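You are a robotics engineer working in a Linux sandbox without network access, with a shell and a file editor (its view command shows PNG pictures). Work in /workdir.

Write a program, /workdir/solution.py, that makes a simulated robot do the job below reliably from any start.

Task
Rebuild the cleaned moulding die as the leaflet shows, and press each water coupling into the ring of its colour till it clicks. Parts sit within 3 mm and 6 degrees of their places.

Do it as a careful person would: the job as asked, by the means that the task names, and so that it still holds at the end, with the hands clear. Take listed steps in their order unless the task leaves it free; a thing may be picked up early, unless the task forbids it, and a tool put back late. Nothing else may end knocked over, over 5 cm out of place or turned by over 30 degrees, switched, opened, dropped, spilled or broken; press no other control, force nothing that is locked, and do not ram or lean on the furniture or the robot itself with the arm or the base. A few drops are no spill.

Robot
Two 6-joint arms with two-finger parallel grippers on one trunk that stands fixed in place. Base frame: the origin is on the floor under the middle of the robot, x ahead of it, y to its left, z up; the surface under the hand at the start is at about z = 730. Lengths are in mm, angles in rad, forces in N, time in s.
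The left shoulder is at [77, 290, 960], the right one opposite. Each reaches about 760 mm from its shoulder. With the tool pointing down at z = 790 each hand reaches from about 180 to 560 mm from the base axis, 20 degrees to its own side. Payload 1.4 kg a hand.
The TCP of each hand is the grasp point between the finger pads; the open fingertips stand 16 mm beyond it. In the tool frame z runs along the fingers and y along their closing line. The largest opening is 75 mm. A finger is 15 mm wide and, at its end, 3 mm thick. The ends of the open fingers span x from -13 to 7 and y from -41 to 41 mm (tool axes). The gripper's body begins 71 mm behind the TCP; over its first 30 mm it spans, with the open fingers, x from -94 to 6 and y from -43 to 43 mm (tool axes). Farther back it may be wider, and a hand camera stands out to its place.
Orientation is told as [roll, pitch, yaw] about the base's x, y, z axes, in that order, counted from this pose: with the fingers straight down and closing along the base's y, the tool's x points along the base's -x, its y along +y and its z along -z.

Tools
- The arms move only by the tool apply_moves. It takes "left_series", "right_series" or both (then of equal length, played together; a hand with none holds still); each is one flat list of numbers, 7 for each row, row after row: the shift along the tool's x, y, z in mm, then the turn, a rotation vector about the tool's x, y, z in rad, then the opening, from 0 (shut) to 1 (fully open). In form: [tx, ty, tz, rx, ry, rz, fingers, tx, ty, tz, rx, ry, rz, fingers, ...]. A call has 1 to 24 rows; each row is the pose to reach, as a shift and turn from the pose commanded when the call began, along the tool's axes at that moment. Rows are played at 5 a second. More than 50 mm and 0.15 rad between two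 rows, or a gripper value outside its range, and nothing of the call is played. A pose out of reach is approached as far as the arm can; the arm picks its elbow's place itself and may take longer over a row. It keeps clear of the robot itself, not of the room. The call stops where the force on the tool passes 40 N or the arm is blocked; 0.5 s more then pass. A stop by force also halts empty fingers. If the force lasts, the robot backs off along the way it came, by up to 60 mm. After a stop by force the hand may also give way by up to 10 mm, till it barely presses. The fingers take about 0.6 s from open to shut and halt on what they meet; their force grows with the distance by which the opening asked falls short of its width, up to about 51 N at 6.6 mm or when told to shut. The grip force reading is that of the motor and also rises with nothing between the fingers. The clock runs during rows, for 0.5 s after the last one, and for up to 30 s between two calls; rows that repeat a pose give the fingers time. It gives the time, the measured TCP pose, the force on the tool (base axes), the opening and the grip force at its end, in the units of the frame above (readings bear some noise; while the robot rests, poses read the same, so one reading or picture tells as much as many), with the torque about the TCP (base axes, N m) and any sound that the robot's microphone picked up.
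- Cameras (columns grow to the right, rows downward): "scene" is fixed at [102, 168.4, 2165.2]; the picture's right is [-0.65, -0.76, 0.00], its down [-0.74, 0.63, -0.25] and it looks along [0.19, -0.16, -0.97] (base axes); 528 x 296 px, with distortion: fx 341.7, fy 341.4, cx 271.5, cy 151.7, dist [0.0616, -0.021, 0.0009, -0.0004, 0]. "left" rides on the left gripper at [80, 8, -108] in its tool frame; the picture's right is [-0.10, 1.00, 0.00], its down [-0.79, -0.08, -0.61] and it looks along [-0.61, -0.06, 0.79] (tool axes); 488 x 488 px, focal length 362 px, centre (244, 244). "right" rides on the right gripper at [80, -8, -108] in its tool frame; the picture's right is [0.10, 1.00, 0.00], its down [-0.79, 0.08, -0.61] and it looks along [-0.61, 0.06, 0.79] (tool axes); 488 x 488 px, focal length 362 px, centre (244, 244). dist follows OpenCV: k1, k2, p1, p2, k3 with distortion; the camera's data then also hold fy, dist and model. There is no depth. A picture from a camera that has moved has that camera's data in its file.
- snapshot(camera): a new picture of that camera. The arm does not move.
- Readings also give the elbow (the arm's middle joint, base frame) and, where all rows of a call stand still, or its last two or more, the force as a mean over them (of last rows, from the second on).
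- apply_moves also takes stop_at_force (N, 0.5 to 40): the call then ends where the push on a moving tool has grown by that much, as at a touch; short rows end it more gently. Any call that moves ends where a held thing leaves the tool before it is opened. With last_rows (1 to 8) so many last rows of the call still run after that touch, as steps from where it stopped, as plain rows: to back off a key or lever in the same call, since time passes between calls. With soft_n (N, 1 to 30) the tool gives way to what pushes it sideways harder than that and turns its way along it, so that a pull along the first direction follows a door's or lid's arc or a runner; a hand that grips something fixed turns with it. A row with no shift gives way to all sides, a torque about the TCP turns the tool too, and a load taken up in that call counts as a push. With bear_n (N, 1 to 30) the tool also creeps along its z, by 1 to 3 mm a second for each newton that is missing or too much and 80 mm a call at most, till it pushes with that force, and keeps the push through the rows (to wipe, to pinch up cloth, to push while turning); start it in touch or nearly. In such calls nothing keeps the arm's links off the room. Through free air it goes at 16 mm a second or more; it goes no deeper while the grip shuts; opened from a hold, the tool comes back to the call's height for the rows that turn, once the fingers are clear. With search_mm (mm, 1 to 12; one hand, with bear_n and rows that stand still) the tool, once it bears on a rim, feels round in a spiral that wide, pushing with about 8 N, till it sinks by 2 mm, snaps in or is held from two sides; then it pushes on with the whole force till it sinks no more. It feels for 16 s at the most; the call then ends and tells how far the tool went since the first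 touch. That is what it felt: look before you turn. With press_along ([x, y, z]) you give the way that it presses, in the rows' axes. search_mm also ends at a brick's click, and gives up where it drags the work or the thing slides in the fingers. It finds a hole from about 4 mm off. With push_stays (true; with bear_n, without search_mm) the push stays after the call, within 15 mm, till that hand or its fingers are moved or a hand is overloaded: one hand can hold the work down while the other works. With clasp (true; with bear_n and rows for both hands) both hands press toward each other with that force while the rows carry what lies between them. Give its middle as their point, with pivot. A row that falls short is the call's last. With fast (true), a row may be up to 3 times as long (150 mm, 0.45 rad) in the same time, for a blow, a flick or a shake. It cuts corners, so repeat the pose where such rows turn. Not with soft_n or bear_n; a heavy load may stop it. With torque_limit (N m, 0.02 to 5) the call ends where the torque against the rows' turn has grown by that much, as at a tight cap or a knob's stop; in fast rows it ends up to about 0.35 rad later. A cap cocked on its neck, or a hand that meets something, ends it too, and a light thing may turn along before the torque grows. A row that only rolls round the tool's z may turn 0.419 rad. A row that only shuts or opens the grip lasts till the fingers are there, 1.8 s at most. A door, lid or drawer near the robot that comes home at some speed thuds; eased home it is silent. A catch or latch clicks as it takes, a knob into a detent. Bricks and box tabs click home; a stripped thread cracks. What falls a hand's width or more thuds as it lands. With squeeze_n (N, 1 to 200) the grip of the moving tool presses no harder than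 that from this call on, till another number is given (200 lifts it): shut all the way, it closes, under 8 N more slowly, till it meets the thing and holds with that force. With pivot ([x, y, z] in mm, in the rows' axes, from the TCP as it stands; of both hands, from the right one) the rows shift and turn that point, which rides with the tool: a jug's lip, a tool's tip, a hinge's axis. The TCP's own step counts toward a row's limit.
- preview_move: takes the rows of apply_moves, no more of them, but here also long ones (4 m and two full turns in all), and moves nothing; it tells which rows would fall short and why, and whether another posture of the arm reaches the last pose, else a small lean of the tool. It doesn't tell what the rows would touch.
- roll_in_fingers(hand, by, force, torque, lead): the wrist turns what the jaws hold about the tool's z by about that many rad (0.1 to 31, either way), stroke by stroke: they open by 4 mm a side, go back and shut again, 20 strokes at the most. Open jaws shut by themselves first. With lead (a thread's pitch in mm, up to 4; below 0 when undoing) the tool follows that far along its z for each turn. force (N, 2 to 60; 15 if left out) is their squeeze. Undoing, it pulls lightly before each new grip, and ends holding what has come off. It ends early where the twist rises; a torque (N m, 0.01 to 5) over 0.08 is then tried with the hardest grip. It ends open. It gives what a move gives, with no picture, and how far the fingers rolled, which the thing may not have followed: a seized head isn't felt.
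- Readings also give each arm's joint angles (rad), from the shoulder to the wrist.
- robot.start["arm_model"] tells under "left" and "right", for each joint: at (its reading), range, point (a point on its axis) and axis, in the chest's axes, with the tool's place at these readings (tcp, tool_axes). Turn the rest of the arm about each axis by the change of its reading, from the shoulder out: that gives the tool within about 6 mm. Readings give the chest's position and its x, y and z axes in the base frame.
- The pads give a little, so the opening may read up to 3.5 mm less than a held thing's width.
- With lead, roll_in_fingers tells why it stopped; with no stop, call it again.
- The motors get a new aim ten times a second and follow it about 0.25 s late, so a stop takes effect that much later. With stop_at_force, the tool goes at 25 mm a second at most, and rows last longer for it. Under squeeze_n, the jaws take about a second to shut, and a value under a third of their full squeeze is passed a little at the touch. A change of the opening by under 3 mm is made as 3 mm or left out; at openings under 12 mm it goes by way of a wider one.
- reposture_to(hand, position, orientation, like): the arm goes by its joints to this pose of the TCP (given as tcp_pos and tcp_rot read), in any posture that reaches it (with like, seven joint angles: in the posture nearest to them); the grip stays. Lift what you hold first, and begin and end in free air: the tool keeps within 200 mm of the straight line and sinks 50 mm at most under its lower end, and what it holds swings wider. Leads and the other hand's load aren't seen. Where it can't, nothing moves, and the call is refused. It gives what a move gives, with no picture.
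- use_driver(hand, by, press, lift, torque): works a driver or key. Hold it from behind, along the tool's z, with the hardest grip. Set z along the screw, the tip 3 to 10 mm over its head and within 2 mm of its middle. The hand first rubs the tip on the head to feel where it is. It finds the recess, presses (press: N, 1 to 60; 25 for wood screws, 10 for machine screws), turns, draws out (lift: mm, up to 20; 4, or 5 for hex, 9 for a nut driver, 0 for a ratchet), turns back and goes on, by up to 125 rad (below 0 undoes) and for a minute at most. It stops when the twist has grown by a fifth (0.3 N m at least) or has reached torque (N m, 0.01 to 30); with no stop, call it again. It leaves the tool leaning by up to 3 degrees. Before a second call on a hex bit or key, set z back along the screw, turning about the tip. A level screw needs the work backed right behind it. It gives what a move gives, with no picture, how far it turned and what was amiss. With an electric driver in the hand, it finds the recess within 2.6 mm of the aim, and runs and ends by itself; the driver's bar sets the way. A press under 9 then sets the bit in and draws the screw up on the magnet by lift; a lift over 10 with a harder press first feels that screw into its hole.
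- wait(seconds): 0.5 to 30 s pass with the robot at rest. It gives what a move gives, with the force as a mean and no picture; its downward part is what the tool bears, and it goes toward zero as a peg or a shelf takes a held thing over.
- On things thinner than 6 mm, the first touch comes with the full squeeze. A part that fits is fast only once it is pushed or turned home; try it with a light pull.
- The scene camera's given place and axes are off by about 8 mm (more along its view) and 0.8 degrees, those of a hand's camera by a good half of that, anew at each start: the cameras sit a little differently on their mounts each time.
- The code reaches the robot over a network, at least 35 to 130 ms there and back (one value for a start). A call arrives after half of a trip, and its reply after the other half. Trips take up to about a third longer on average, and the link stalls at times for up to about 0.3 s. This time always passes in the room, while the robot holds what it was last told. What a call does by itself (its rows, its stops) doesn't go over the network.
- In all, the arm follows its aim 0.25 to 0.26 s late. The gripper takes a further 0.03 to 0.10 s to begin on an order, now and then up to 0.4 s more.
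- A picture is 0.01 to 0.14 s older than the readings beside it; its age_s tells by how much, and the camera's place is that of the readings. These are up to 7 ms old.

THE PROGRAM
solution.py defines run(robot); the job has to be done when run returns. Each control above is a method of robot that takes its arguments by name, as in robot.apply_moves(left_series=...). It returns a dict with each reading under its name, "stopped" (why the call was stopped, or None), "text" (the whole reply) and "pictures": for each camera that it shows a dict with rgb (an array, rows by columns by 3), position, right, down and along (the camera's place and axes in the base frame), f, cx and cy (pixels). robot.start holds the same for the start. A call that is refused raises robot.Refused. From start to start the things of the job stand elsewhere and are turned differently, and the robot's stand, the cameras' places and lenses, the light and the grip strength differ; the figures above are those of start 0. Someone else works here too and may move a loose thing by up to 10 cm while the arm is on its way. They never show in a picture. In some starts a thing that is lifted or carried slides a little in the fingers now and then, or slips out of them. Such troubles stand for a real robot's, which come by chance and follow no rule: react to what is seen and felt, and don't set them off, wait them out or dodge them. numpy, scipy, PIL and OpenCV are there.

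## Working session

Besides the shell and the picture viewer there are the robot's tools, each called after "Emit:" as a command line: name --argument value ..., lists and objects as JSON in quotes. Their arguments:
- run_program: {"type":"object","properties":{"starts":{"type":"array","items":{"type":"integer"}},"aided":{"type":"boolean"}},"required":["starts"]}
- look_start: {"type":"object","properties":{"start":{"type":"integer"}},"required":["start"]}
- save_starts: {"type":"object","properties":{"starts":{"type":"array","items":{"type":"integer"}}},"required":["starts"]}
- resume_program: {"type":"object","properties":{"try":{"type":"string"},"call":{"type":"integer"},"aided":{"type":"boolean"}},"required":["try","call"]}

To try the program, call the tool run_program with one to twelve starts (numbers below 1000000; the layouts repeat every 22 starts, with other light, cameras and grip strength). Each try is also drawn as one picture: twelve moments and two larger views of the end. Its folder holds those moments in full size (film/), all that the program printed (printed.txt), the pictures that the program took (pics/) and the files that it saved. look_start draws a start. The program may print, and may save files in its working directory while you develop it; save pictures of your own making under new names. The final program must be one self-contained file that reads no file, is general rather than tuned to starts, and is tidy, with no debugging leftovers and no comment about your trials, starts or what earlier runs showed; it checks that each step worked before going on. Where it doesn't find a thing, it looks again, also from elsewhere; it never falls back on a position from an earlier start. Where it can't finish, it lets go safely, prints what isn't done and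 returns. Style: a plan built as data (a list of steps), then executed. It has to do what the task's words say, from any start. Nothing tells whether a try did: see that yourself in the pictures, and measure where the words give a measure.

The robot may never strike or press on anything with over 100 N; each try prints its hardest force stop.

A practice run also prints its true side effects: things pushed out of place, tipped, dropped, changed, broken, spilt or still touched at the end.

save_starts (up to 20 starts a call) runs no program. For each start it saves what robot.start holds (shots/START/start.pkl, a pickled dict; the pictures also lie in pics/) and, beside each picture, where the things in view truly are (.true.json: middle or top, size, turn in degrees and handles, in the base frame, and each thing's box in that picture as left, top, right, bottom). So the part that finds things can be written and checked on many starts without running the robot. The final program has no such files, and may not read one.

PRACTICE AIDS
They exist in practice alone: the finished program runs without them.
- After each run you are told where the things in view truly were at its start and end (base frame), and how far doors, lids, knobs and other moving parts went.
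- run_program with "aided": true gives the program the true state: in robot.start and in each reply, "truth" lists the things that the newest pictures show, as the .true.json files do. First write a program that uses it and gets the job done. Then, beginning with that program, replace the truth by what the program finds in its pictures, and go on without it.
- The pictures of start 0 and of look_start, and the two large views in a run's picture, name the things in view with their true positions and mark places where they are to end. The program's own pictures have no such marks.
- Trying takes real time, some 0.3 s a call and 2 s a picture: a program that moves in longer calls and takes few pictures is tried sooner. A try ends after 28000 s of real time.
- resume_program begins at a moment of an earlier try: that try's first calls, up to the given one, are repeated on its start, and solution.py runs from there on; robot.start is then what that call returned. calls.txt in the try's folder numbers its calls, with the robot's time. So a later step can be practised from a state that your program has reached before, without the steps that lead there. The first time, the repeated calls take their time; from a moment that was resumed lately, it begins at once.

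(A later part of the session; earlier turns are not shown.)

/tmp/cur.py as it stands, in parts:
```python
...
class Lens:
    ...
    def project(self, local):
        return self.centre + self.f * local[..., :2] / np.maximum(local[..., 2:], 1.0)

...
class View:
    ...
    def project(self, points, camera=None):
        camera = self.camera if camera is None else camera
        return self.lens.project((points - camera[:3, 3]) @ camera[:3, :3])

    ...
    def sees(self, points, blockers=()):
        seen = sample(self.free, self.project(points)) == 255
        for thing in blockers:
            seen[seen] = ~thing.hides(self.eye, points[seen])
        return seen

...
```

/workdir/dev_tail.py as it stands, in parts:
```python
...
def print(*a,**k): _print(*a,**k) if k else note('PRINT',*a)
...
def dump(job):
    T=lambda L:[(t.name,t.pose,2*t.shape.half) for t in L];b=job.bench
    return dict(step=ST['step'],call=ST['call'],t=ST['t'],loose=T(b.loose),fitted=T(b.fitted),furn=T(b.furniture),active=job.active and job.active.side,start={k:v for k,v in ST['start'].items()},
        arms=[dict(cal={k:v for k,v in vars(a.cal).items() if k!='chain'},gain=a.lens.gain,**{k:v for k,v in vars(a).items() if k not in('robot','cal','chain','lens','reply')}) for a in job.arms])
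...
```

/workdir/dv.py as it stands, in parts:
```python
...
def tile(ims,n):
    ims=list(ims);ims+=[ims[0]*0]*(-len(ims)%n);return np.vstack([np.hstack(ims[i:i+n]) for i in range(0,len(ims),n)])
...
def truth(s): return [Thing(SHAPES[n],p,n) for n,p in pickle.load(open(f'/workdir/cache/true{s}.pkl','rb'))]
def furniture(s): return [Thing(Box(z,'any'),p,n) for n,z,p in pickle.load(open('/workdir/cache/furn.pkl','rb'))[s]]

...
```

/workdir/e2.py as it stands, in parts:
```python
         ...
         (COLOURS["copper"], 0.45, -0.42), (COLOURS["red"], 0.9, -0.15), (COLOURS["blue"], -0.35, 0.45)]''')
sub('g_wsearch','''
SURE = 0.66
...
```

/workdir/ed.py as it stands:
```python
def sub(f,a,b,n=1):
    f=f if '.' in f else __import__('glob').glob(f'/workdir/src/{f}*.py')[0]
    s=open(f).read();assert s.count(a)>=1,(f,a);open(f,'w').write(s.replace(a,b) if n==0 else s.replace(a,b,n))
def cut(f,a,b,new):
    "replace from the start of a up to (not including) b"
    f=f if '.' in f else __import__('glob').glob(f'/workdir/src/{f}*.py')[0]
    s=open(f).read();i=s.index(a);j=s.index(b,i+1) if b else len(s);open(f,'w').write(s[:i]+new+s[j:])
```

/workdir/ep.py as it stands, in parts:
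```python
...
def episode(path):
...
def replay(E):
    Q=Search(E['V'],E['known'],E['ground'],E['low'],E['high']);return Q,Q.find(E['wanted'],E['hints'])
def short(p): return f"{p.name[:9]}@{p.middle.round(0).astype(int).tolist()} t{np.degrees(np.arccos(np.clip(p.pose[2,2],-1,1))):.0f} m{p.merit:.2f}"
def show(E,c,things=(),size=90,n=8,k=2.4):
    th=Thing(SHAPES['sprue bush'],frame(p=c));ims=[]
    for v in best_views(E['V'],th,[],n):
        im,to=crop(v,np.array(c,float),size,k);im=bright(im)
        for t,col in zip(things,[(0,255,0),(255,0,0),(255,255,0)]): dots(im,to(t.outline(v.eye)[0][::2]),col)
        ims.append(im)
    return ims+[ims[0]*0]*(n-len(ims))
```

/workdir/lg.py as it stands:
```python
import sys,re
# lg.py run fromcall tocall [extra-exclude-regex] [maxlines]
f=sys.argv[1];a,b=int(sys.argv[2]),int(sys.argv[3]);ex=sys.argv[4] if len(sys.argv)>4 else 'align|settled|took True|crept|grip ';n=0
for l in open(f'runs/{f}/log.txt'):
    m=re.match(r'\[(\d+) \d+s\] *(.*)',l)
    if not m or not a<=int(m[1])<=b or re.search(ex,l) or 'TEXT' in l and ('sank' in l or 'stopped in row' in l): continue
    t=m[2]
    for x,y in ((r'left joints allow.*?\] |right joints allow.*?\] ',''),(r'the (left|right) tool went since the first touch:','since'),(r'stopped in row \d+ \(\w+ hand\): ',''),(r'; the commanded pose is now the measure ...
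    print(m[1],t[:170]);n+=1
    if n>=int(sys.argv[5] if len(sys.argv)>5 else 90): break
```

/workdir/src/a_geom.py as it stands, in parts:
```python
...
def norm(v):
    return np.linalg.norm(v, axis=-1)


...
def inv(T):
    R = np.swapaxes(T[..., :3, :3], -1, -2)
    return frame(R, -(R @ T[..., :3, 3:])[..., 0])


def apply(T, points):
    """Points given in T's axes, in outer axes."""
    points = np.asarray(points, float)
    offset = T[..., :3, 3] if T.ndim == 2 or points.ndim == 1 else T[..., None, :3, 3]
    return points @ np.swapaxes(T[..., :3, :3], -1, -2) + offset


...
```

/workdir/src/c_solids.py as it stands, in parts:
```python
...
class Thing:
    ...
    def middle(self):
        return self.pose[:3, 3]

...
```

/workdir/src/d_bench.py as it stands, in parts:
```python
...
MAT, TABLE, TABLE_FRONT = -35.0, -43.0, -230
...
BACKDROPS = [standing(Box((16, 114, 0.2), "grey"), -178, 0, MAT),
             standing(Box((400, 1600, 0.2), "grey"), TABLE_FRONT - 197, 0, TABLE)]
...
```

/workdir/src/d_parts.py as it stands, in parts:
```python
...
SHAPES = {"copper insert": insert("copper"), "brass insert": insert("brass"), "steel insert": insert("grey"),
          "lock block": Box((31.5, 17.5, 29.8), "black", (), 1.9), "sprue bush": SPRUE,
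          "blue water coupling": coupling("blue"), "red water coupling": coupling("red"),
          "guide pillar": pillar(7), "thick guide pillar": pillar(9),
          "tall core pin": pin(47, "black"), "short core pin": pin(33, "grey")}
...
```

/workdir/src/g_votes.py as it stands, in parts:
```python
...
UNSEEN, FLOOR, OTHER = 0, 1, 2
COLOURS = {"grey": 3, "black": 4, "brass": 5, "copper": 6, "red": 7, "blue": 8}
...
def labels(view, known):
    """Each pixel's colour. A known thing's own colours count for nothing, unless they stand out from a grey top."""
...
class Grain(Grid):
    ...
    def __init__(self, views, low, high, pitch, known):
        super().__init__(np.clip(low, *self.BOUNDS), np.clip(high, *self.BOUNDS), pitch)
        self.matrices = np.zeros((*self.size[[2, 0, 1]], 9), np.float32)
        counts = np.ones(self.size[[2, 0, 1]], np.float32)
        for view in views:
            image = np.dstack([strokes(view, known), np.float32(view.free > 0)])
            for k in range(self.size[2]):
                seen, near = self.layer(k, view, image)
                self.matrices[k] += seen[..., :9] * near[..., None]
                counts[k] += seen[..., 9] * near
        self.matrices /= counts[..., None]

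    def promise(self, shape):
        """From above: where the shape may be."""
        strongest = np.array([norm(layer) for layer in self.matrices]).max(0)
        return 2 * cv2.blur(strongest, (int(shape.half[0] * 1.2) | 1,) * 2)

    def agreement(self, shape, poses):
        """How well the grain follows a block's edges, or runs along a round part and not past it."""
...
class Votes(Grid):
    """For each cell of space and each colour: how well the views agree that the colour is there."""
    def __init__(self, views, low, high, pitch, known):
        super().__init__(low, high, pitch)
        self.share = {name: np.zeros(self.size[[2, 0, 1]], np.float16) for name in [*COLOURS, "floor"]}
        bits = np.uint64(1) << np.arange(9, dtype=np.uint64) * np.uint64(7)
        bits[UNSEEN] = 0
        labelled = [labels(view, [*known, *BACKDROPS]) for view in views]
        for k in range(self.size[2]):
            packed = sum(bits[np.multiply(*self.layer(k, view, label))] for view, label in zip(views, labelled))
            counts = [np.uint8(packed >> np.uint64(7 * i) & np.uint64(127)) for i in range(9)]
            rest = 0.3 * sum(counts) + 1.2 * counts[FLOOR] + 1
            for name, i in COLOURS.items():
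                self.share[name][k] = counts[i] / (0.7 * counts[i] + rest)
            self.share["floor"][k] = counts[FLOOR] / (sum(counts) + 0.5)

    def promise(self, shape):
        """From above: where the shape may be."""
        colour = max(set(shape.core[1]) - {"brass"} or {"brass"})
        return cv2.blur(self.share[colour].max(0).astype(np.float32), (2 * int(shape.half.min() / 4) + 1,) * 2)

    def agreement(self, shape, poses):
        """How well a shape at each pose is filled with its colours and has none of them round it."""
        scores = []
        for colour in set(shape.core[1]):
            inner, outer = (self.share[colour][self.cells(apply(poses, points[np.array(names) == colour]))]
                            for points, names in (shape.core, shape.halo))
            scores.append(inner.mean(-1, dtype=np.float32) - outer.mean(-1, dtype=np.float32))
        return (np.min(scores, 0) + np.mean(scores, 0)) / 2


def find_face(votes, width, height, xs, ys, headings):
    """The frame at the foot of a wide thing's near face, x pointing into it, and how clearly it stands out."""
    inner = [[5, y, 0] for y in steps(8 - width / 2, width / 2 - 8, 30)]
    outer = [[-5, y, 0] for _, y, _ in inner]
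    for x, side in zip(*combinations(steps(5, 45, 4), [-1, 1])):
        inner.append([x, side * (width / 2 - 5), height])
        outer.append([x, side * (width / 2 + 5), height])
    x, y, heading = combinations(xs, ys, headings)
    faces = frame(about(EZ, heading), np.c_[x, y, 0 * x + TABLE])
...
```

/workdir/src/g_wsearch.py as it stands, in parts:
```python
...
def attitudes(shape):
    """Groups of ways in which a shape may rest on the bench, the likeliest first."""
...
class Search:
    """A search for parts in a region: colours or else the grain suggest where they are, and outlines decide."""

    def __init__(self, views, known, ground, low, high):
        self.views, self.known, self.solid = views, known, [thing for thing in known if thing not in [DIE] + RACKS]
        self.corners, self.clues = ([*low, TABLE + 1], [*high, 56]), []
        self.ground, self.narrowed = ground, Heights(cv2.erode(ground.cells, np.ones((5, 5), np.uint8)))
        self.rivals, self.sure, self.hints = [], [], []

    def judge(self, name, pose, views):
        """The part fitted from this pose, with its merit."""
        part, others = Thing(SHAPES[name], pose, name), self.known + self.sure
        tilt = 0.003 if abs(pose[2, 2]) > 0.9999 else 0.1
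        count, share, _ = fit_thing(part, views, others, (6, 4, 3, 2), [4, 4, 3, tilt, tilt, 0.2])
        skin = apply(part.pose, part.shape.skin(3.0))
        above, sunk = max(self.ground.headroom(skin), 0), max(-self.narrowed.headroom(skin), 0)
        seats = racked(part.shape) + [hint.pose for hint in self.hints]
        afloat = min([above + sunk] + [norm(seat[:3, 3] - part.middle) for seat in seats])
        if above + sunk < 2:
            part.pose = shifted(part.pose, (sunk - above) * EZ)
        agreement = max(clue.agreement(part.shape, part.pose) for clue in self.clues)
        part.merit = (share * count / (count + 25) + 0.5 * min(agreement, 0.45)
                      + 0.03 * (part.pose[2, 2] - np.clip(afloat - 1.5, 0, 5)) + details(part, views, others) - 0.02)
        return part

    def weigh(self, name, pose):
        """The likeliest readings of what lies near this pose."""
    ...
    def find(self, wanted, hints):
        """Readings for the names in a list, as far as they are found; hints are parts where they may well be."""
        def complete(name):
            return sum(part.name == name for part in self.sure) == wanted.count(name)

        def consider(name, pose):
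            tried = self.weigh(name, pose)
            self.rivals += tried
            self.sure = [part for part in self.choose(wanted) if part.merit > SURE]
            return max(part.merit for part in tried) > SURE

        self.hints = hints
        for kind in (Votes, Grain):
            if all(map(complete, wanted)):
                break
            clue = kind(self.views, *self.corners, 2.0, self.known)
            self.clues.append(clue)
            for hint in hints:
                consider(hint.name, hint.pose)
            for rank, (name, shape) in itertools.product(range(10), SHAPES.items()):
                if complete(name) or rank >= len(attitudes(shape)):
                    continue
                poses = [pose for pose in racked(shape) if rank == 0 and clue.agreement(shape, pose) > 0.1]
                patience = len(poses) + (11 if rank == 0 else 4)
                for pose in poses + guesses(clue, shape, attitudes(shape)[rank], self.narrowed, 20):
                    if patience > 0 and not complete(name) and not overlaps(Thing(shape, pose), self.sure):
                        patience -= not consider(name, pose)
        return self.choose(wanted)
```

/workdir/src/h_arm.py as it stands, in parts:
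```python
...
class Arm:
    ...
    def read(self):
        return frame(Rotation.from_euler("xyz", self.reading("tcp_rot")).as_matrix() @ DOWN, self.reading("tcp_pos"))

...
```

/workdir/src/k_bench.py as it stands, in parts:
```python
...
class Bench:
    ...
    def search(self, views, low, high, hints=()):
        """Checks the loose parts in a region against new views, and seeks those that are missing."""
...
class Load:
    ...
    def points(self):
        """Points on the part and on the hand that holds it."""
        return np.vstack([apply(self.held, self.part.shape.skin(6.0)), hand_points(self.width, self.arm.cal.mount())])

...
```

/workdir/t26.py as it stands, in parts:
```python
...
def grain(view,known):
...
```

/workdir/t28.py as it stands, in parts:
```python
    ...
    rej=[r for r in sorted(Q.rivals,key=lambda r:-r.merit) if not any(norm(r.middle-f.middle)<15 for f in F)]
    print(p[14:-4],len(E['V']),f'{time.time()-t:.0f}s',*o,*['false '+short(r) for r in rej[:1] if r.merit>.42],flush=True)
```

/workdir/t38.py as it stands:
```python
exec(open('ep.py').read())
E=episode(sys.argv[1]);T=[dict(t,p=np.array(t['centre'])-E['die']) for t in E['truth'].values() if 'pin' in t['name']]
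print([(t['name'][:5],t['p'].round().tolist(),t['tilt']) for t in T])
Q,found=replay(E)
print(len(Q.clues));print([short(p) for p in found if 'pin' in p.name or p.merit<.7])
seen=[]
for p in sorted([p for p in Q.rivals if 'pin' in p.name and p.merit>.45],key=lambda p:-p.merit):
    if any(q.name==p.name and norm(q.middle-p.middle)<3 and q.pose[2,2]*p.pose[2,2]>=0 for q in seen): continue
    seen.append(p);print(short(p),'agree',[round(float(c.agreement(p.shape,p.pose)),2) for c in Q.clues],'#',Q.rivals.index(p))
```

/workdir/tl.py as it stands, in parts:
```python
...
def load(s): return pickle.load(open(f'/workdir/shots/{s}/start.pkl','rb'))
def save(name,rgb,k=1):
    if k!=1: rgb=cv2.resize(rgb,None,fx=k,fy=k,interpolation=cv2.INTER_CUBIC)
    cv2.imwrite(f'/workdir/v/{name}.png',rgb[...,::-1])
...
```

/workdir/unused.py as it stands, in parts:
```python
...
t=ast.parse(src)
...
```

```bash
cd /workdir && ulimit -v 2500000; export OMP_NUM_THREADS=1; cat > t39.py <<'E'
exec(open('ep.py').read())
k,n=map(int,sys.argv[1].split('/'))
ps=sorted(_g.glob('runs/02[789]_start*/ep*.pkl'),reverse=True)
out=[];t0=time.time()
def shares(V,L,P):
    lab=np.array([cv2.remap(l,v.project(P)[None].astype(np.float32),None,cv2.INTER_NEAREST)[0]*((d:=apply(inv(v.camera),P)[:,2])>40)*(d<520) for v,l in zip(V,L)])
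    counts=[(lab==i).sum(0)*(i>0) for i in range(9)];rest=0.3*sum(counts)+1.2*counts[FLOOR]+1
    return {name:counts[i]/(0.7*counts[i]+rest) for name,i in COLOURS.items()}
for p in ps[k::n]:
    if time.time()-t0>420: print('cut at',p);break
    c=pickle.load(open(p,'rb'))
    if not c['found']: continue
    E=episode(p);V=E['V'];L=[labels(v,[*E['known'],*BACKDROPS]) for v in V]
    T=[dict(t,p=np.array(t['centre'])-E['die']) for t in E['truth'].values()]
    for f in E['found']:
        ok=any(t['name']==f.name and norm(t['p']-f.middle)<5 for t in T)
        out.append(dict(ep=p[5:],name=f.name,at=f.middle.round().tolist(),up=f.pose[2,2],ok=ok,n=len(V),sh=shares(V,L,apply(f.pose,f.shape.core[0])),cols=f.shape.core[1]))
pickle.dump(out,open(f'cache/col{k}.pkl','wb'))
E
time (timeout 560 python3 t39.py 0/2 & timeout 560 python3 t39.py 1/2; wait); cat > t40.py <<'E'
import pickle,numpy as np
R=sum([pickle.load(open(f'cache/col{k}.pkl','rb')) for k in (0,1)],[])
for r in R:
    m={k:v.mean() for k,v in r['sh'].items()};own=set(r['cols'])
    r['own']=np.mean([r['sh'][c][i] for i,c in enumerate(r['cols'])]);r['fc']=max(set(m)-own,key=m.get);r['f']=m[r['fc']]
for name in sorted({r['name'] for r in R}):
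    Q=[r for r in R if r['name']==name and r['ok']]
    print(name,len(Q),'own',np.percentile([r['own'] for r in Q],[0,5,50]).round(2),'foreign-own',np.percentile([r['f']-r['own'] for r in Q],[50,95,100]).round(2))
for r in sorted(R,key=lambda r:r['own']-r['f'])[:42]: print(r['ep'],r['name'],r['at'],r['ok'],r['n'],f"own {r['own']:.2f} {r['fc']} {r['f']:.2f}")
E
python3 t40.py
```

```text
blue water coupling 53 own [0.36 0.44 0.6 ] foreign-own [-0.5  -0.28 -0.11]
brass insert 34 own [0.67 0.67 0.78] foreign-own [-0.77 -0.63 -0.61]
copper insert 31 own [0.66 0.66 0.79] foreign-own [-0.76 -0.61 -0.56]
guide pillar 93 own [0.24 0.49 0.7 ] foreign-own [-0.65 -0.46 -0.19]
lock block 91 own [0.66 0.73 0.81] foreign-own [-0.58 -0.35 -0.24]
red water coupling 48 own [0.34 0.43 0.68] foreign-own [-0.55 -0.32 -0.23]
short core pin 105 own [0.02 0.16 0.5 ] foreign-own [-0.49 -0.09  0.07]
sprue bush 34 own [0.58 0.72 0.81] foreign-own [-0.79 -0.58 -0.52]
steel insert 33 own [0.56 0.56 0.62] foreign-own [-0.6  -0.52 -0.45]
tall core pin 98 own [0.17 0.6  0.84] foreign-own [-0.74 -0.45 -0.07]
thick guide pillar 34 own [0.27 0.35 0.63] foreign-own [-0.6  -0.33 -0.24]
029_start51/ep151.pkl short core pin [117.0, 201.0, -18.0] False 38 own 0.00 black 0.94
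029_start54/ep151.pkl short core pin [114.0, 339.0, -18.0] False 38 own 0.00 black 0.90
029_start51/ep473.pkl short core pin [-12.0, 62.0, 29.0] False 9 own 0.02 black 0.87
029_start51/ep889.pkl short core pin [-13.0, 60.0, 29.0] False 9 own 0.01 black 0.85
029_start51/ep1069.pkl short core pin [48.0, 224.0, -2.0] False 9 own 0.00 black 0.84
029_start51/ep1141.pkl short core pin [-13.0, 59.0, 28.0] False 9 own 0.01 black 0.84
029_start54/ep686.pkl short core pin [-8.0, 212.0, -18.0] False 9 own 0.02 black 0.85
029_start51/ep514.pkl short core pin [-13.0, 60.0, 31.0] False 9 own 0.03 black 0.85
029_start51/ep616.pkl short core pin [36.0, 253.0, -12.0] False 9 own 0.00 black 0.75
029_start51/ep726.pkl short core pin [-55.0, 18.0, 6.0] False 9 own 0.13 black 0.86
029_start51/ep1342.pkl short core pin [-10.0, 249.0, -12.0] False 9 own 0.00 black 0.73
029_start51/ep1474.pkl short core pin [-110.0, 85.0, -29.0] False 9 own 0.13 black 0.85
029_start51/ep687.pkl short core pin [-68.0, 16.0, 7.0] False 9 own 0.24 black 0.84
029_start51/ep1411.pkl short core pin [-64.0, 49.0, 6.0] False 9 own 0.36 black 0.81
027_start25/ep792.pkl short core pin [-12.0, 0.0, 15.0] True 9 own 0.14 black 0.21
027_start31/ep504.pkl short core pin [-12.0, -60.0, 15.0] True 7 own 0.02 black 0.04
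027_start31/ep504.pkl short core pin [1.0, -30.0, 17.0] True 7 own 0.22 black 0.23
027_start24/ep521.pkl short core pin [-12.0, 59.0, 15.0] True 9 own 0.12 black 0.13
028_start41/ep464.pkl short core pin [-12.0, 60.0, 15.0] True 9 own 0.06 black 0.01
028_start46/ep151.pkl tall core pin [-16.0, 445.0, -36.0] True 38 own 0.54 grey 0.47
027_start25/ep690.pkl short core pin [-11.0, -60.0, 15.0] True 9 own 0.13 black 0.04
028_start47/ep534.pkl short core pin [-12.0, 0.0, 15.0] True 9 own 0.11 black 0.02
029_start54/ep151.pkl blue water coupling [111.0, -101.0, -27.0] True 38 own 0.36 grey 0.25
029_start51/ep151.pkl tall core pin [16.0, -61.0, -7.0] False 38 own 0.14 grey 0.02
027_start34/ep2993.pkl tall core pin [228.0, 136.0, -37.0] True 30 own 0.17 grey 0.00
028_start40/ep159.pkl short core pin [37.0, 212.0, -18.0] True 38 own 0.28 black 0.10
029_start51/ep151.pkl blue water coupling [162.0, -308.0, -35.0] False 38 own 0.52 grey 0.34
028_start41/ep150.pkl blue water coupling [100.0, -211.0, -26.0] True 38 own 0.47 grey 0.29
028_start41/ep150.pkl guide pillar [178.0, -130.0, -7.0] True 38 own 0.24 black 0.05
029_start54/ep151.pkl tall core pin [20.0, 60.0, -7.0] False 38 own 0.22 grey 0.02
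029_start49/ep438.pkl short core pin [-151.0, 150.0, -18.0] True 8 own 0.33 black 0.12
027_start31/ep155.pkl short core pin [15.0, 150.0, -18.0] True 38 own 0.39 black 0.17
027_start24/ep146.pkl tall core pin [-16.0, 448.0, -37.0] True 38 own 0.66 grey 0.44
027_start26/ep383.pkl red water coupling [61.0, -168.0, -26.0] True 6 own 0.34 grey 0.11
029_start56/ep148.pkl thick guide pillar [169.0, -87.0, -7.0] True 38 own 0.27 black 0.04
029_start50/ep1074.pkl lock block [-154.0, -171.0, -26.0] True 9 own 0.75 grey 0.51
028_start46/ep151.pkl red water coupling [113.0, -139.0, -26.0] False 38 own 0.47 grey 0.23
029_start55/ep150.pkl blue water coupling [114.0, -67.0, -26.0] False 38 own 0.38 grey 0.13
028_start38/ep146.pkl lock block [-105.0, -290.0, -20.0] True 38 own 0.74 grey 0.49
029_start55/ep765.pkl lock block [-93.0, -263.0, -26.0] True 9 own 0.73 grey 0.46
027_start31/ep155.pkl short core pin [-109.0, 414.0, -18.0] True 38 own 0.33 black 0.06
027_start25/ep154.pkl short core pin [21.0, 370.0, -18.0] True 38 own 0.35 brass 0.08
real	1m58.101s
user	3m31.714s
sys	0m3.671s
```

```bash
cd /workdir && cat > t40.py <<'E'
import pickle,numpy as np
R=sum([pickle.load(open(f'cache/col{k}.pkl','rb')) for k in (0,1)],[])
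def doubt(r,ren={}):
    c=np.array([ren.get(x,x) for x in r['cols']]);own=set(c)
    return max(max(v[c==k].mean() for n,v in r['sh'].items() if n not in own)-r['sh'][k][c==k].mean() for k in own)
for name in sorted({r['name'] for r in R}):
    Q=[r for r in R if r['name']==name and (r['ok'] or 'coupling' in name)]
    print(name,len(Q),np.percentile([doubt(r) for r in Q],[50,90,95,100]).round(2),'swapped',np.percentile([doubt(r,dict(red='blue',blue='red',grey='black',black='grey',**(dict(copper='brass',brass='copper') if 'ins' in name else {}))) for r in Q],[0,5,50]).round(2))
for r in sorted([r for r in R if 'coupl' in r['name']],key=lambda r:-doubt(r))[:6]: print(r['ep'],r['name'],r['at'],r['ok'],round(doubt(r),2))
E
python3 t40.py
```

```text
blue water coupling 77 [-0.4  -0.18 -0.1   0.1 ] swapped [0.51 0.62 0.75]
brass insert 34 [-0.77 -0.67 -0.63 -0.61] swapped [0.67 0.67 0.78]
copper insert 31 [-0.76 -0.65 -0.61 -0.56] swapped [0.66 0.66 0.79]
guide pillar 93 [-0.65 -0.49 -0.46 -0.19] swapped [0.19 0.46 0.65]
lock block 91 [-0.58 -0.41 -0.35 -0.24] swapped [0.24 0.35 0.58]
red water coupling 77 [-0.46 -0.27 -0.25 -0.18] swapped [0.31 0.49 0.78]
short core pin 105 [-0.49 -0.27 -0.09  0.07] swapped [-0.07  0.09  0.49]
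sprue bush 34 [-0.79 -0.68 -0.58 -0.52] swapped [-0.92 -0.92 -0.79]
steel insert 33 [-0.6  -0.53 -0.52 -0.45] swapped [0.45 0.52 0.6 ]
tall core pin 98 [-0.74 -0.52 -0.45 -0.07] swapped [0.07 0.45 0.74]
thick guide pillar 34 [-0.6  -0.36 -0.33 -0.24] swapped [0.24 0.33 0.6 ]
029_start54/ep151.pkl blue water coupling [111.0, -101.0, -27.0] True 0.1
028_start38/ep146.pkl blue water coupling [111.0, -76.0, -26.0] False -0.06
029_start55/ep150.pkl blue water coupling [114.0, -67.0, -26.0] False -0.08
027_start33/ep152.pkl blue water coupling [114.0, -67.0, -26.0] True -0.1
028_start41/ep150.pkl blue water coupling [100.0, -211.0, -26.0] True -0.1
029_start51/ep151.pkl blue water coupling [162.0, -308.0, -35.0] False -0.16
```

```bash
cd /workdir && ulimit -v 2500000; export OMP_NUM_THREADS=1; cat > e3.py <<'E'
from ed import *
sub('g_votes','''        return (np.min(scores, 0) + np.mean(scores, 0)) / 2
''','''        return (np.min(scores, 0) + np.mean(scores, 0)) / 2

    def doubt(self, shape, pose):
        """By how much a foreign colour outweighs one of a shape's own where that one should be."""
        (points, names), leads = shape.core, []
        for colour in set(names):
            cells = self.cells(apply(pose, points[np.array(names) == colour]))
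            foreign = max(self.share[other][cells].mean() for other in COLOURS if other not in names)
            leads.append(foreign - self.share[colour][cells].mean())
        return float(max(leads))
''')
sub('g_wsearch','''        agreement = max(clue.agreement(part.shape, part.pose) for clue in self.clues)
        part.merit = (share * count / (count + 25) + 0.5 * min(agreement, 0.45)
''','''        agreement = max(clue.agreement(part.shape, part.pose) for clue in self.clues_to(part.shape))
        doubt = max(self.clues[0].doubt(part.shape, part.pose) - 0.15, 0)
        part.merit = (share * count / (count + 25) + 0.5 * min(agreement, 0.45) - doubt
''')
sub('g_wsearch','''    def judge(self, name, pose, views):''','''    def clues_to(self, shape):
        """The colours, and for a grey shape also the grain."""
        return self.clues if "grey" in shape.core[1] else self.clues[:1]

    def judge(self, name, pose, views):''')
sub('g_wsearch','''            if all(map(complete, wanted)):
                break
''','''            if self.clues and all(complete(name) for name in wanted if "grey" in SHAPES[name].core[1]):
                break
''')
sub('g_wsearch','if complete(name) or rank >= len(attitudes(shape)):','if complete(name) or rank >= len(attitudes(shape)) or clue not in self.clues_to(shape):')
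sub('g_wsearch','"""A search for parts in a region: colours or else the grain suggest where they are, and outlines decide."""','"""A search for parts in a region: clues suggest where they are, and outlines and colours decide."""')
E
python3 e3.py; python3 - <<'E' > eps.txt
import pickle,glob
for p in sorted(glob.glob('/workdir/runs/02[789]_start*/ep*.pkl')):
    E=pickle.load(open(p,'rb'))
    if len(E['wanted'])<10 and len(E['views'])<12 and any(w in('copper insert','brass insert') for w in E['wanted']): print(p[9:])
E
wc -l eps.txt; (python3 t38.py runs/029_start51/ep151.pkl | sed -n 2,8p; timeout 400 python3 t28.py 0/2 $(cat eps.txt)) > o1.txt 2>&1 &  (python3 t38.py runs/029_start54/ep151.pkl | sed -n 2,8p;timeout 400 python3 t28.py 1/2 $(cat eps.txt)) > o2.txt 2>&1; wait; cat o1.txt o2.txt | cut -c1-400
```

```text
17 eps.txt
2
['short cor@[59, 198, -18] t0 m0.97', 'tall core@[16, 173, -11] t0 m0.85', 'short cor@[-48, 416, -18] t0 m0.79', 'tall core@[108, 140, -11] t0 m0.71', 'tall core@[117, 201, -11] t0 m0.68', 'red water@[151, -170, -34] t89 m0.68', 'short cor@[-117, 474, -37] t91 m0.65']
short cor@[59, 198, -18] t0 m0.97 agree [0.37, -0.12] # 81
tall core@[16, 173, -11] t0 m0.85 agree [0.62, 0.1] # 79
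short cor@[-48, 416, -18] t0 m0.79 agree [0.24, -0.04] # 83
tall core@[108, 140, -11] t0 m0.71 agree [0.64, 0.07] # 77
tall core@[117, 201, -11] t0 m0.68 agree [0.61, 0.48] # 75
22/ep202 6 12s MISS copper in[0.0, 61.0, 6.0]t24
24/ep201 6 4s
25/ep382 6 1s
25/ep523 6 4s
38/ep211 9 1s
44/ep209 6 1s
47/ep218 9 13s -GONE copper in@[0, 60, 6] t24 m0.00 MISS copper in[0.0, 60.0, 6.0]t24
48/ep443 9 7s
56/ep298 9 1s
2
['short cor@[116, 415, -18] t0 m1.01', 'short cor@[40, 177, -18] t0 m0.99', 'tall core@[6, 191, -11] t0 m0.90', 'tall core@[115, 339, -11] t0 m0.65', 'red water@[-179, -434, -33] t80 m0.65', 'blue wate@[111, -101, -27] t90 m0.63', 'tall core@[-198, 179, -19] t2 m0.63', 'guide pil@[93, -444, -9] t53 m0.60', 'short cor@[-211, 370, -37] t91 m0.60']
short cor@[116, 415, -18] t0 m1.01 agree [0.39, -0.07] # 82
short cor@[40, 177, -18] t0 m0.99 agree [0.34, -0.11] # 294
tall core@[6, 191, -11] t0 m0.90 agree [0.65, 0.14] # 79
tall core@[115, 339, -11] t0 m0.65 agree [0.67, 0.29] # 67
tall core@[-198, 179, -19] t2 m0.63 agree [0.62, -0.04] # 152
22/ep470 6 1s
24/ep336 6 2s
25/ep471 6 1s
26/ep383 6 8s =weak red water@[61, -168, -26] t93 m0.54
41/ep192 9 1s
46/ep292 9 1s
48/ep385 9 7s
50/ep198 9 13s
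```

```bash
cd /workdir && ulimit -v 2500000; export OMP_NUM_THREADS=1; cat > e4.py <<'E'
from ed import *
cut('g_wsearch','    def clues_to(self, shape):','    def judge(','')
sub('g_wsearch','for clue in self.clues_to(part.shape))','for clue in self.clues if clue.suits(part.shape))')
sub('g_wsearch','''            if self.clues and all(complete(name) for name in wanted if "grey" in SHAPES[name].core[1]):
''','''            if all(complete(name) for name in wanted if kind.suits(SHAPES[name])):
''')
sub('g_wsearch','or clue not in self.clues_to(shape):','or not clue.suits(shape):')
sub('g_votes','''        self.matrices /= counts[..., None]
''','''        self.matrices /= counts[..., None]

    @staticmethod
    def suits(shape):
        """The grain shows grey things, and how a block is tilted."""
        return "grey" in shape.core[1] or isinstance(shape, Box)
''')
sub('g_votes','''            self.share["floor"][k] = counts[FLOOR] / (sum(counts) + 0.5)
''','''            self.share["floor"][k] = counts[FLOOR] / (sum(counts) + 0.5)

    @staticmethod
    def suits(shape):
        """The votes show every shape that has colours of its own."""
        return "any" not in shape.core[1]
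''')
E
python3 e4.py; python3 unused.py; cat > t41.py <<'E'
exec(open('ep.py').read())
k,n=map(int,sys.argv[1].split('/'))
ps=[p for p in sorted(_g.glob('runs/02[6789]_start*/ep*.pkl'),reverse=True) if int(p.split('ep')[-1][:-4])<175]
for p in ps[k::n]:
    E=episode(p);t=time.time();Q,F=replay(E);T=[dict(t,p=np.array(t['centre'])-E['die']) for t in E['truth'].values()];o=[]
    for f in F:
        m=[x for x in T if x['name']==f.name and norm(x['p']-f.middle)<6];old=[x for x in E['found'] if x.name==f.name and norm(x.middle-f.middle)<3 and x.pose[:3,2]@f.pose[:3,2]>.98]
        tilt=np.degrees(np.arccos(np.clip(f.pose[2,2],-1,1)))
        if m and min(abs(x['tilt']-tilt) for x in m)>8: o.append('TILT '+short(f)+f" true {m[0]['tilt']}")
        elif not m and not old: o.append('NEW? '+short(f))
        elif f.merit<.62: o.append('weak '+short(f)+'?'*(not m))
    rej=[r for r in sorted(Q.rivals,key=lambda r:-r.merit) if not any(norm(r.middle-f.middle)<25 for f in F)]
    wrong=[(r.merit-f.merit,short(r)) for r in Q.rivals for f in F if r.name!=f.name and norm(r.middle-f.middle)<25]
    print(p[5:16],len(F),len(Q.clues),f'{time.time()-t:.0f}s',*o,*['false '+short(r) for r in rej[:1] if r.merit>.45],*[f'rival {d:.2f} {s}' for d,s in sorted(wrong)[-1:] if d>-.17],flush=True)
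E
(timeout 1500 python3 t41.py 0/2 > o1.txt 2>&1 & timeout 1500 python3 t41.py 1/2 > o2.txt 2>&1; wait); cat o1.txt o2.txt | sort | cut -c1-330
```

```text
unused ['run', 'score']
  local scan {'score'}
  always passed parts without
undefined set()
2416 lines; >120: 0 max 120
026_start23 20 1 10s
026_start27 20 1 10s
026_start28 20 2 29s weak guide pil@[127, -472, -33] t91 m0.58
026_start29 20 2 30s
026_start32 20 2 55s TILT short cor@[-212, 371, -37] t81 m0.57 true 90 TILT guide pil@[90, -444, -8] t43 m0.50 true 51 rival 0.01 short cor@[96, -432, -25] t115 m0.52
026_start35 20 1 11s
026_start36 20 1 12s
026_start37 20 1 14s
027_start22 20 1 11s
027_start24 20 1 16s
027_start25 20 1 27s
027_start26 20 1 28s
027_start30 20 1 16s
027_start31 20 1 11s
027_start33 20 1 10s
027_start34 20 1 21s
028_start38 20 1 10s
028_start39 20 1 12s
028_start40 20 2 30s
028_start41 20 1 16s
028_start44 20 1 17s
028_start46 20 1 13s
028_start47 20 1 14s
028_start48 20 1 18s
029_start49 20 1 9s
029_start50 19 2 29s
029_start51 20 2 36s
029_start52 20 1 14s
029_start53 20 1 17s
029_start54 20 2 64s weak guide pil@[93, -444, -9] t53 m0.60 weak short cor@[-211, 370, -37] t91 m0.60 false short cor@[94, -425, -27] t24 m0.55 rival -0.12 short cor@[97, -432, -26] t108 m0.48
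029_start55 20 1 10s
029_start56 20 1 11s
```

```bash
cd /workdir && ulimit -v 2500000; export OMP_NUM_THREADS=1; head -3 runs/029_start50/log.txt | cut -c1-300; grep -h "found" runs/02[6789]_*/log.txt | grep -v "found 20" | cut -c1-200; cat > t42.py <<'E'
exec(open('ep.py').read())
E=episode(_g.glob('runs/029_start50/ep1[45]?.pkl')[0]);Q,F=replay(E)
miss=list((Counter(E['wanted'])-Counter(f.name for f in F)));print(miss)
print([(t['name'],(np.array(t['centre'])-E['die']).tolist(),t['tilt']) for t in E['truth'].values() if t['name'] in miss])
print([short(r) for r in sorted(Q.rivals,key=lambda r:-r.merit) if r.name in miss][:12])
print([short(f) for f in truth(6) if f.name in miss])
E
python3 t42.py; python3 lg.py 029_start52 0 2000 'settled|crept|grip|align|bear|fit' 200 | tail -42 | cut -c1-200
```

```text
[156 202s] found 19 [] real 292
[156 202s] STEP 0 copper insert 0 60 real 292
[156 202s]  TAKE copper insert [-100.1 209.9 -19.9] up1.00 left risk 0.76 lean -0.00 roll +0.00 w44+9 held [1.0 0.0 21.0] -> [0.0 60.0 -1.0] 1
[156 202s] found 19 [] real 292
['guide pillar']
[('guide pillar', [111.0, -47.0, 1.0], 0), ('guide pillar', [122.0, -180.0, 1.0], 0), ('guide pillar', [126.0, -473.0, -33.0], 93)]
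['guide pil@[122, -180, 1] t0 m1.01', 'guide pil@[122, -180, 1] t0 m1.01', 'guide pil@[122, -180, 1] t0 m1.00', 'guide pil@[111, -47, 1] t0 m0.94', 'guide pil@[122, -180, 1] t180 m0.60', 'guide pil@[122, -180, 1] t180 m0.60', 'guide pil@[122, -180, 1] t180 m0.60', 'guide pil@[122, -180, 1] t180 m0.59', 'guide pil@[111, -47, 1] t180 m0.54', 'guide pil@[7, -305, 1] t0 m0.50', 'guide pil@[10, -303, -1] t0 m0.45', 'guide pil@[128, -445, -30] t83 m0.41']
['guide pil@[111, -47, 1] t0 m0.00', 'guide pil@[122, -180, 1] t0 m0.00', 'guide pil@[127, -473, -33] t93 m0.00']
605 brought [11.8 0 22.5] lean -0.25 early 0
612 enter [0.2 0.3] depth 15 F [-0.5 1.3 -0.6]
616 RESULT True
616 STEP 8 tallP 12 60 real 1116
616 TAKE tallP [122 133.1 -11.5] up1.00 left risk 0.92 lean -0.26 roll +0.00 w12+9 held [-4.2 0 21.9] -> [12.2 60.2 22.5] 1
633 took True
643 brought [12.2 60.2 22.5] lean -0.27 early 0
655 enter [0.9 0.3] depth 6.7 F [-2.7 1.9 8.4]
692 SEARCHED tallP [12.2 60.2 22.5] new [('tallP', [-0.7, 39.1, 19.8], -0.04, 0.79)] missing []
692 TAKE tallP [-0.7 39.1 19.8] up-0.04 right risk 3.61 lean +0.96 roll -0.38 w12+3 held [-5 0 22.7] -> [12.2 60.2 22.5] 1
718 took True
732 brought [12.2 60.2 22.5] lean -0.50 early 0
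744 enter [0.4 -0.7] depth 15.9 F [-0.6 0.6 5.2]
748 RESULT True
748 STEP 9 lock block 0 108 real 1360
748 TAKE lock block [120.6 -358.3 -20.1] up1.00 right risk 0.85 lean +0.26 roll -0.00 w18+9 held [5 0 21] -> [0 108 -0.1] 1
767 took True
772 INJECT
772 PRINT right arm: the held thing left the tool
810 SEARCHED lock block [103.4 -122 -18.8] new [('pillar', [96.5, -199.4, -14.4], 0.4, 0.93), ('lock block', [168.7, -252.6, -33.4], -0.05, 0.84)] missing []
810 TAKE lock block [169.9 -191.3 -28.1] up1.00 right risk 1.03 lean +0.26 roll -0.00 w18+9 held [1 0 21] -> [0 108 -0.1] 1
832 took True
843 brought [0 108 -0.1] lean +0.26 early 0
857 enter [0.2 0.1] depth 14.5 F [0.3 -1.2 2.4]
861 RESULT True
861 STEP 10 lock block 0 -108 real 1561
861 TAKE lock block [168.7 -252.6 -33.4] up-0.05 right risk 3.36 lean +0.31 roll +0.01 w32+9 held [1 0 13.5] -> [-125 150 -26.2] 0
878 took True
882 INJECT
882 PRINT right arm: the held thing left the tool
921 SEARCHED lock block [175.5 -253.3 -33.1] new [('lock block', [168.8, -253.5, -33.7], -0.03, 0.69)] missing []
921 TAKE lock block [168.8 -253.5 -33.7] up-0.03 right risk 3.37 lean +0.29 roll +0.00 w32+9 held [-3 0 13.5] -> [-125 -150 -26.2] 0
937 took True
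946 brought [-125 -150 -26.2] lean +0.26 early 0
955 TAKE lock block [-126.2 -150.3 -26.2] up-0.01 right risk 2.24 lean -0.54 roll +0.00 w32+9 held [-3 0 11] -> [-54 54 14.9] 1
972 took True
984 brought [-54 54 14.9] lean +1.05 early 0
993 TAKE lock block [-54.2 54.9 14.7] up1.00 right risk 0.78 lean +0.00 roll -0.00 w18+9 held [1 0 21] -> [0 -108 -0.1] 1
1013 took True
1022 brought [0 -108 -0.1] lean +0.01 early 0
1029 enter [0.1 0.1] depth 16.1 F [-0.2 -0.5 -0.8]
1033 RESULT True
```

```bash
cd /workdir && ulimit -v 2500000; export OMP_NUM_THREADS=1; cat > t43.py <<'E'
import glob,re
n=0
for f in sorted(glob.glob('runs/02[4-9]_*/log.txt')):
    L=open(f).read().split('\n');name=''
    for i,l in enumerate(L):
        m=re.search(r' TAKE (\D+) \[',l)
        if m: name=m[1]
        m=re.search(r'enter.*depth (\S+) F (.*)',l)
        if m and 'coupling' not in name:
            n+=1;full={'in':16,'pi':15,'bl':15,'bu':18}.get(name.split()[-1][:2],20) if 'pillar' not in name else 20
            if float(m[1])<min(full-4,11):
                nxt=next((x for x in L[i:] if re.search('RESULT|SEARCHED|TAKE',x)),'');b=[x for x in L[:i] if 'brought' in x][-1]
                print(f[5:16],l.split(']')[0],name,m[1],m[2],b.split('brought')[1],'=>',nxt.split(']',1)[1][:130])
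print(n)
E
python3 t43.py; python3 lg.py 029_start52 630 660 'align' 30 | cut -c1-200; cat > t44.py <<'E'
exec(open('ep.py').read())
E=episode(_g.glob('runs/029_start50/ep1[45]?.pkl')[0]);c=np.array([126,-473,-33.]);th=[f for f in truth(6) if norm(f.middle-c)<9]
ims=show(E,c,th+[f for f in E['F'] if f.name=='case'],130,8,1.8);save('t',tile(ims,4))
v=Votes(E['V'],E['low'].tolist()+[TABLE+1],E['high'].tolist()+[56],2.0,E['known']);print(v.agreement(th[0].shape,th[0].pose),v.promise(th[0].shape)[v.cells(c)[1:]],[w.sees(c[None])[0] for w in E['V']].count(True))
Q=Search(E['V'],E['known'],E['ground'],E['low'],E['high']);Q.clues=[v];print([short(r) for r in Q.weigh('guide pillar',th[0].pose)],[(f.name,f.middle.round()) for f in E['F']+furniture(6)])
E
python3 t44.py
```

```text
024_start3/ [676 1056s short core pin 10.8 [-0.3 0.5 1.6]  [50.0 230.0 -17.5] lean -0.39 early 0.0 =>   SEARCHED short core pin [50.0 230.0 -17.5] new [('short core pin', [50.6, 230.1, -17.3], 1.0, 0.76)] missing ['short core pin']
024_start4/ [2017 2650s short core pin 10.5 [0.1 -0.9 0.9]  [50.0 230.0 -17.5] lean +0.02 early 0.0 =>   TAKE short core pin [-9.9 230.0 -18.3] up1.00 left risk 0.87 lean -0.00 roll -0.00 w12+9 held [0.5 0.0 17.5] -> [-12.1 -59.7 15.
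027_start30 [1168 1838s short core pin 10.9 [0.0 -0.8 -0.6]  [-20.0 -210.0 -18.5] lean +0.01 early 1.5 =>   TAKE short core pin [-19.7 -210.2 -19.5] up1.00 right risk 0.81 lean +0.00 roll +0.00 w12+9 held [0.5 0.0 17.5] -> [-12.0 0.0 15
027_start34 [2838 4088s tall core pin 8.7 [-1.4 0.3 5.6]  [12.0 0.0 22.5] lean -0.53 early 0.0 =>   SEARCHED tall core pin [12.0 0.0 22.5] new [] missing ['steel insert', 'short core pin', 'tall core pin', 'tall core pin']
029_start49 [665 935s tall core pin 7.3 [-0.6 -0.2 5.1]  [11.9 59.8 22.5] lean +0.21 early 1.5 =>  RESULT True
029_start50 [413 667s steel insert 10.7 [1.3 -0.4 4.7]  [0.0 0.0 -1.0] lean +0.01 early 0.0 =>  RESULT True
029_start52 [655 936s tall core pin 6.7 [-2.7 1.9 8.4]  [12.2 60.2 22.5] lean -0.27 early -0.0 =>   SEARCHED tall core pin [12.2 60.2 22.5] new [('tall core pin', [-0.7, 39.1, 19.8], -0.04, 0.79)] missing []
535
631 crept to [119.2 131.8 10.6] True miss [0 0.3 -1.2] calls 9 F [0.1 -0.6 0.2]
632 crept to [119.2 131.8 10.6] True miss [-0.2 0.1 0] calls 1 F [0 0 0.9]
633 grip 0 gap 10.9 N 57.2 miss [0.2 -0.2 4.2]
633 took True
640 fit hand 0.68 d [-0.4 0.1 -0.2] at [-4.5 0.1 21.6] ERR [2 0.4 -4.6] tilt 1/1
642 settled [-0.5 -0.2 0.7] calls 2
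643 fit hand 0.64 d [0 0 -0.1] at [-4.5 0.1 21.5] ERR [1.8 0.3 -4.6] tilt 0/1
643 brought [12.2 60.2 22.5] lean -0.27 early 0
647 crept to [11 59.7 60.9] True miss [0.3 -1.7 -1.1] calls 4 F [0.4 1.3 -0.6]
652 crept to [11 59.7 60.9] True miss [-0.5 0.2 -1.8] calls 4 F [0.5 1 -0.3]
655 bear -3.7 miss [-0.6 0 -9.4] F [-2.7 1.9 8.4]
655 enter [0.9 0.3] depth 6.7 F [-2.7 1.9 8.4]
657 grip 22 gap 21.9 N 0 miss [-0.3 0.3 -2]
659 fit see 0.32 d [-0.1 -0.8 4.1] at [12.1 59.4 26.6] ERR [-21.6 -11.1 6.6] tilt 0/92
0.17325869 0.41011718 9
['guide pil@[127, -473, -33] t93 m0.70', 'guide pil@[129, -473, -37] t81 m0.37', 'thick gui@[125, -474, -35] t90 m0.41'] [('leaflet', array([305.,  34.,  90.])), ('case', array([ -37., -567.,  -28.])), ('leaflet', array([305.,  34.,  90.])), ('case', array([ -37., -571.,  -29.]))]
```

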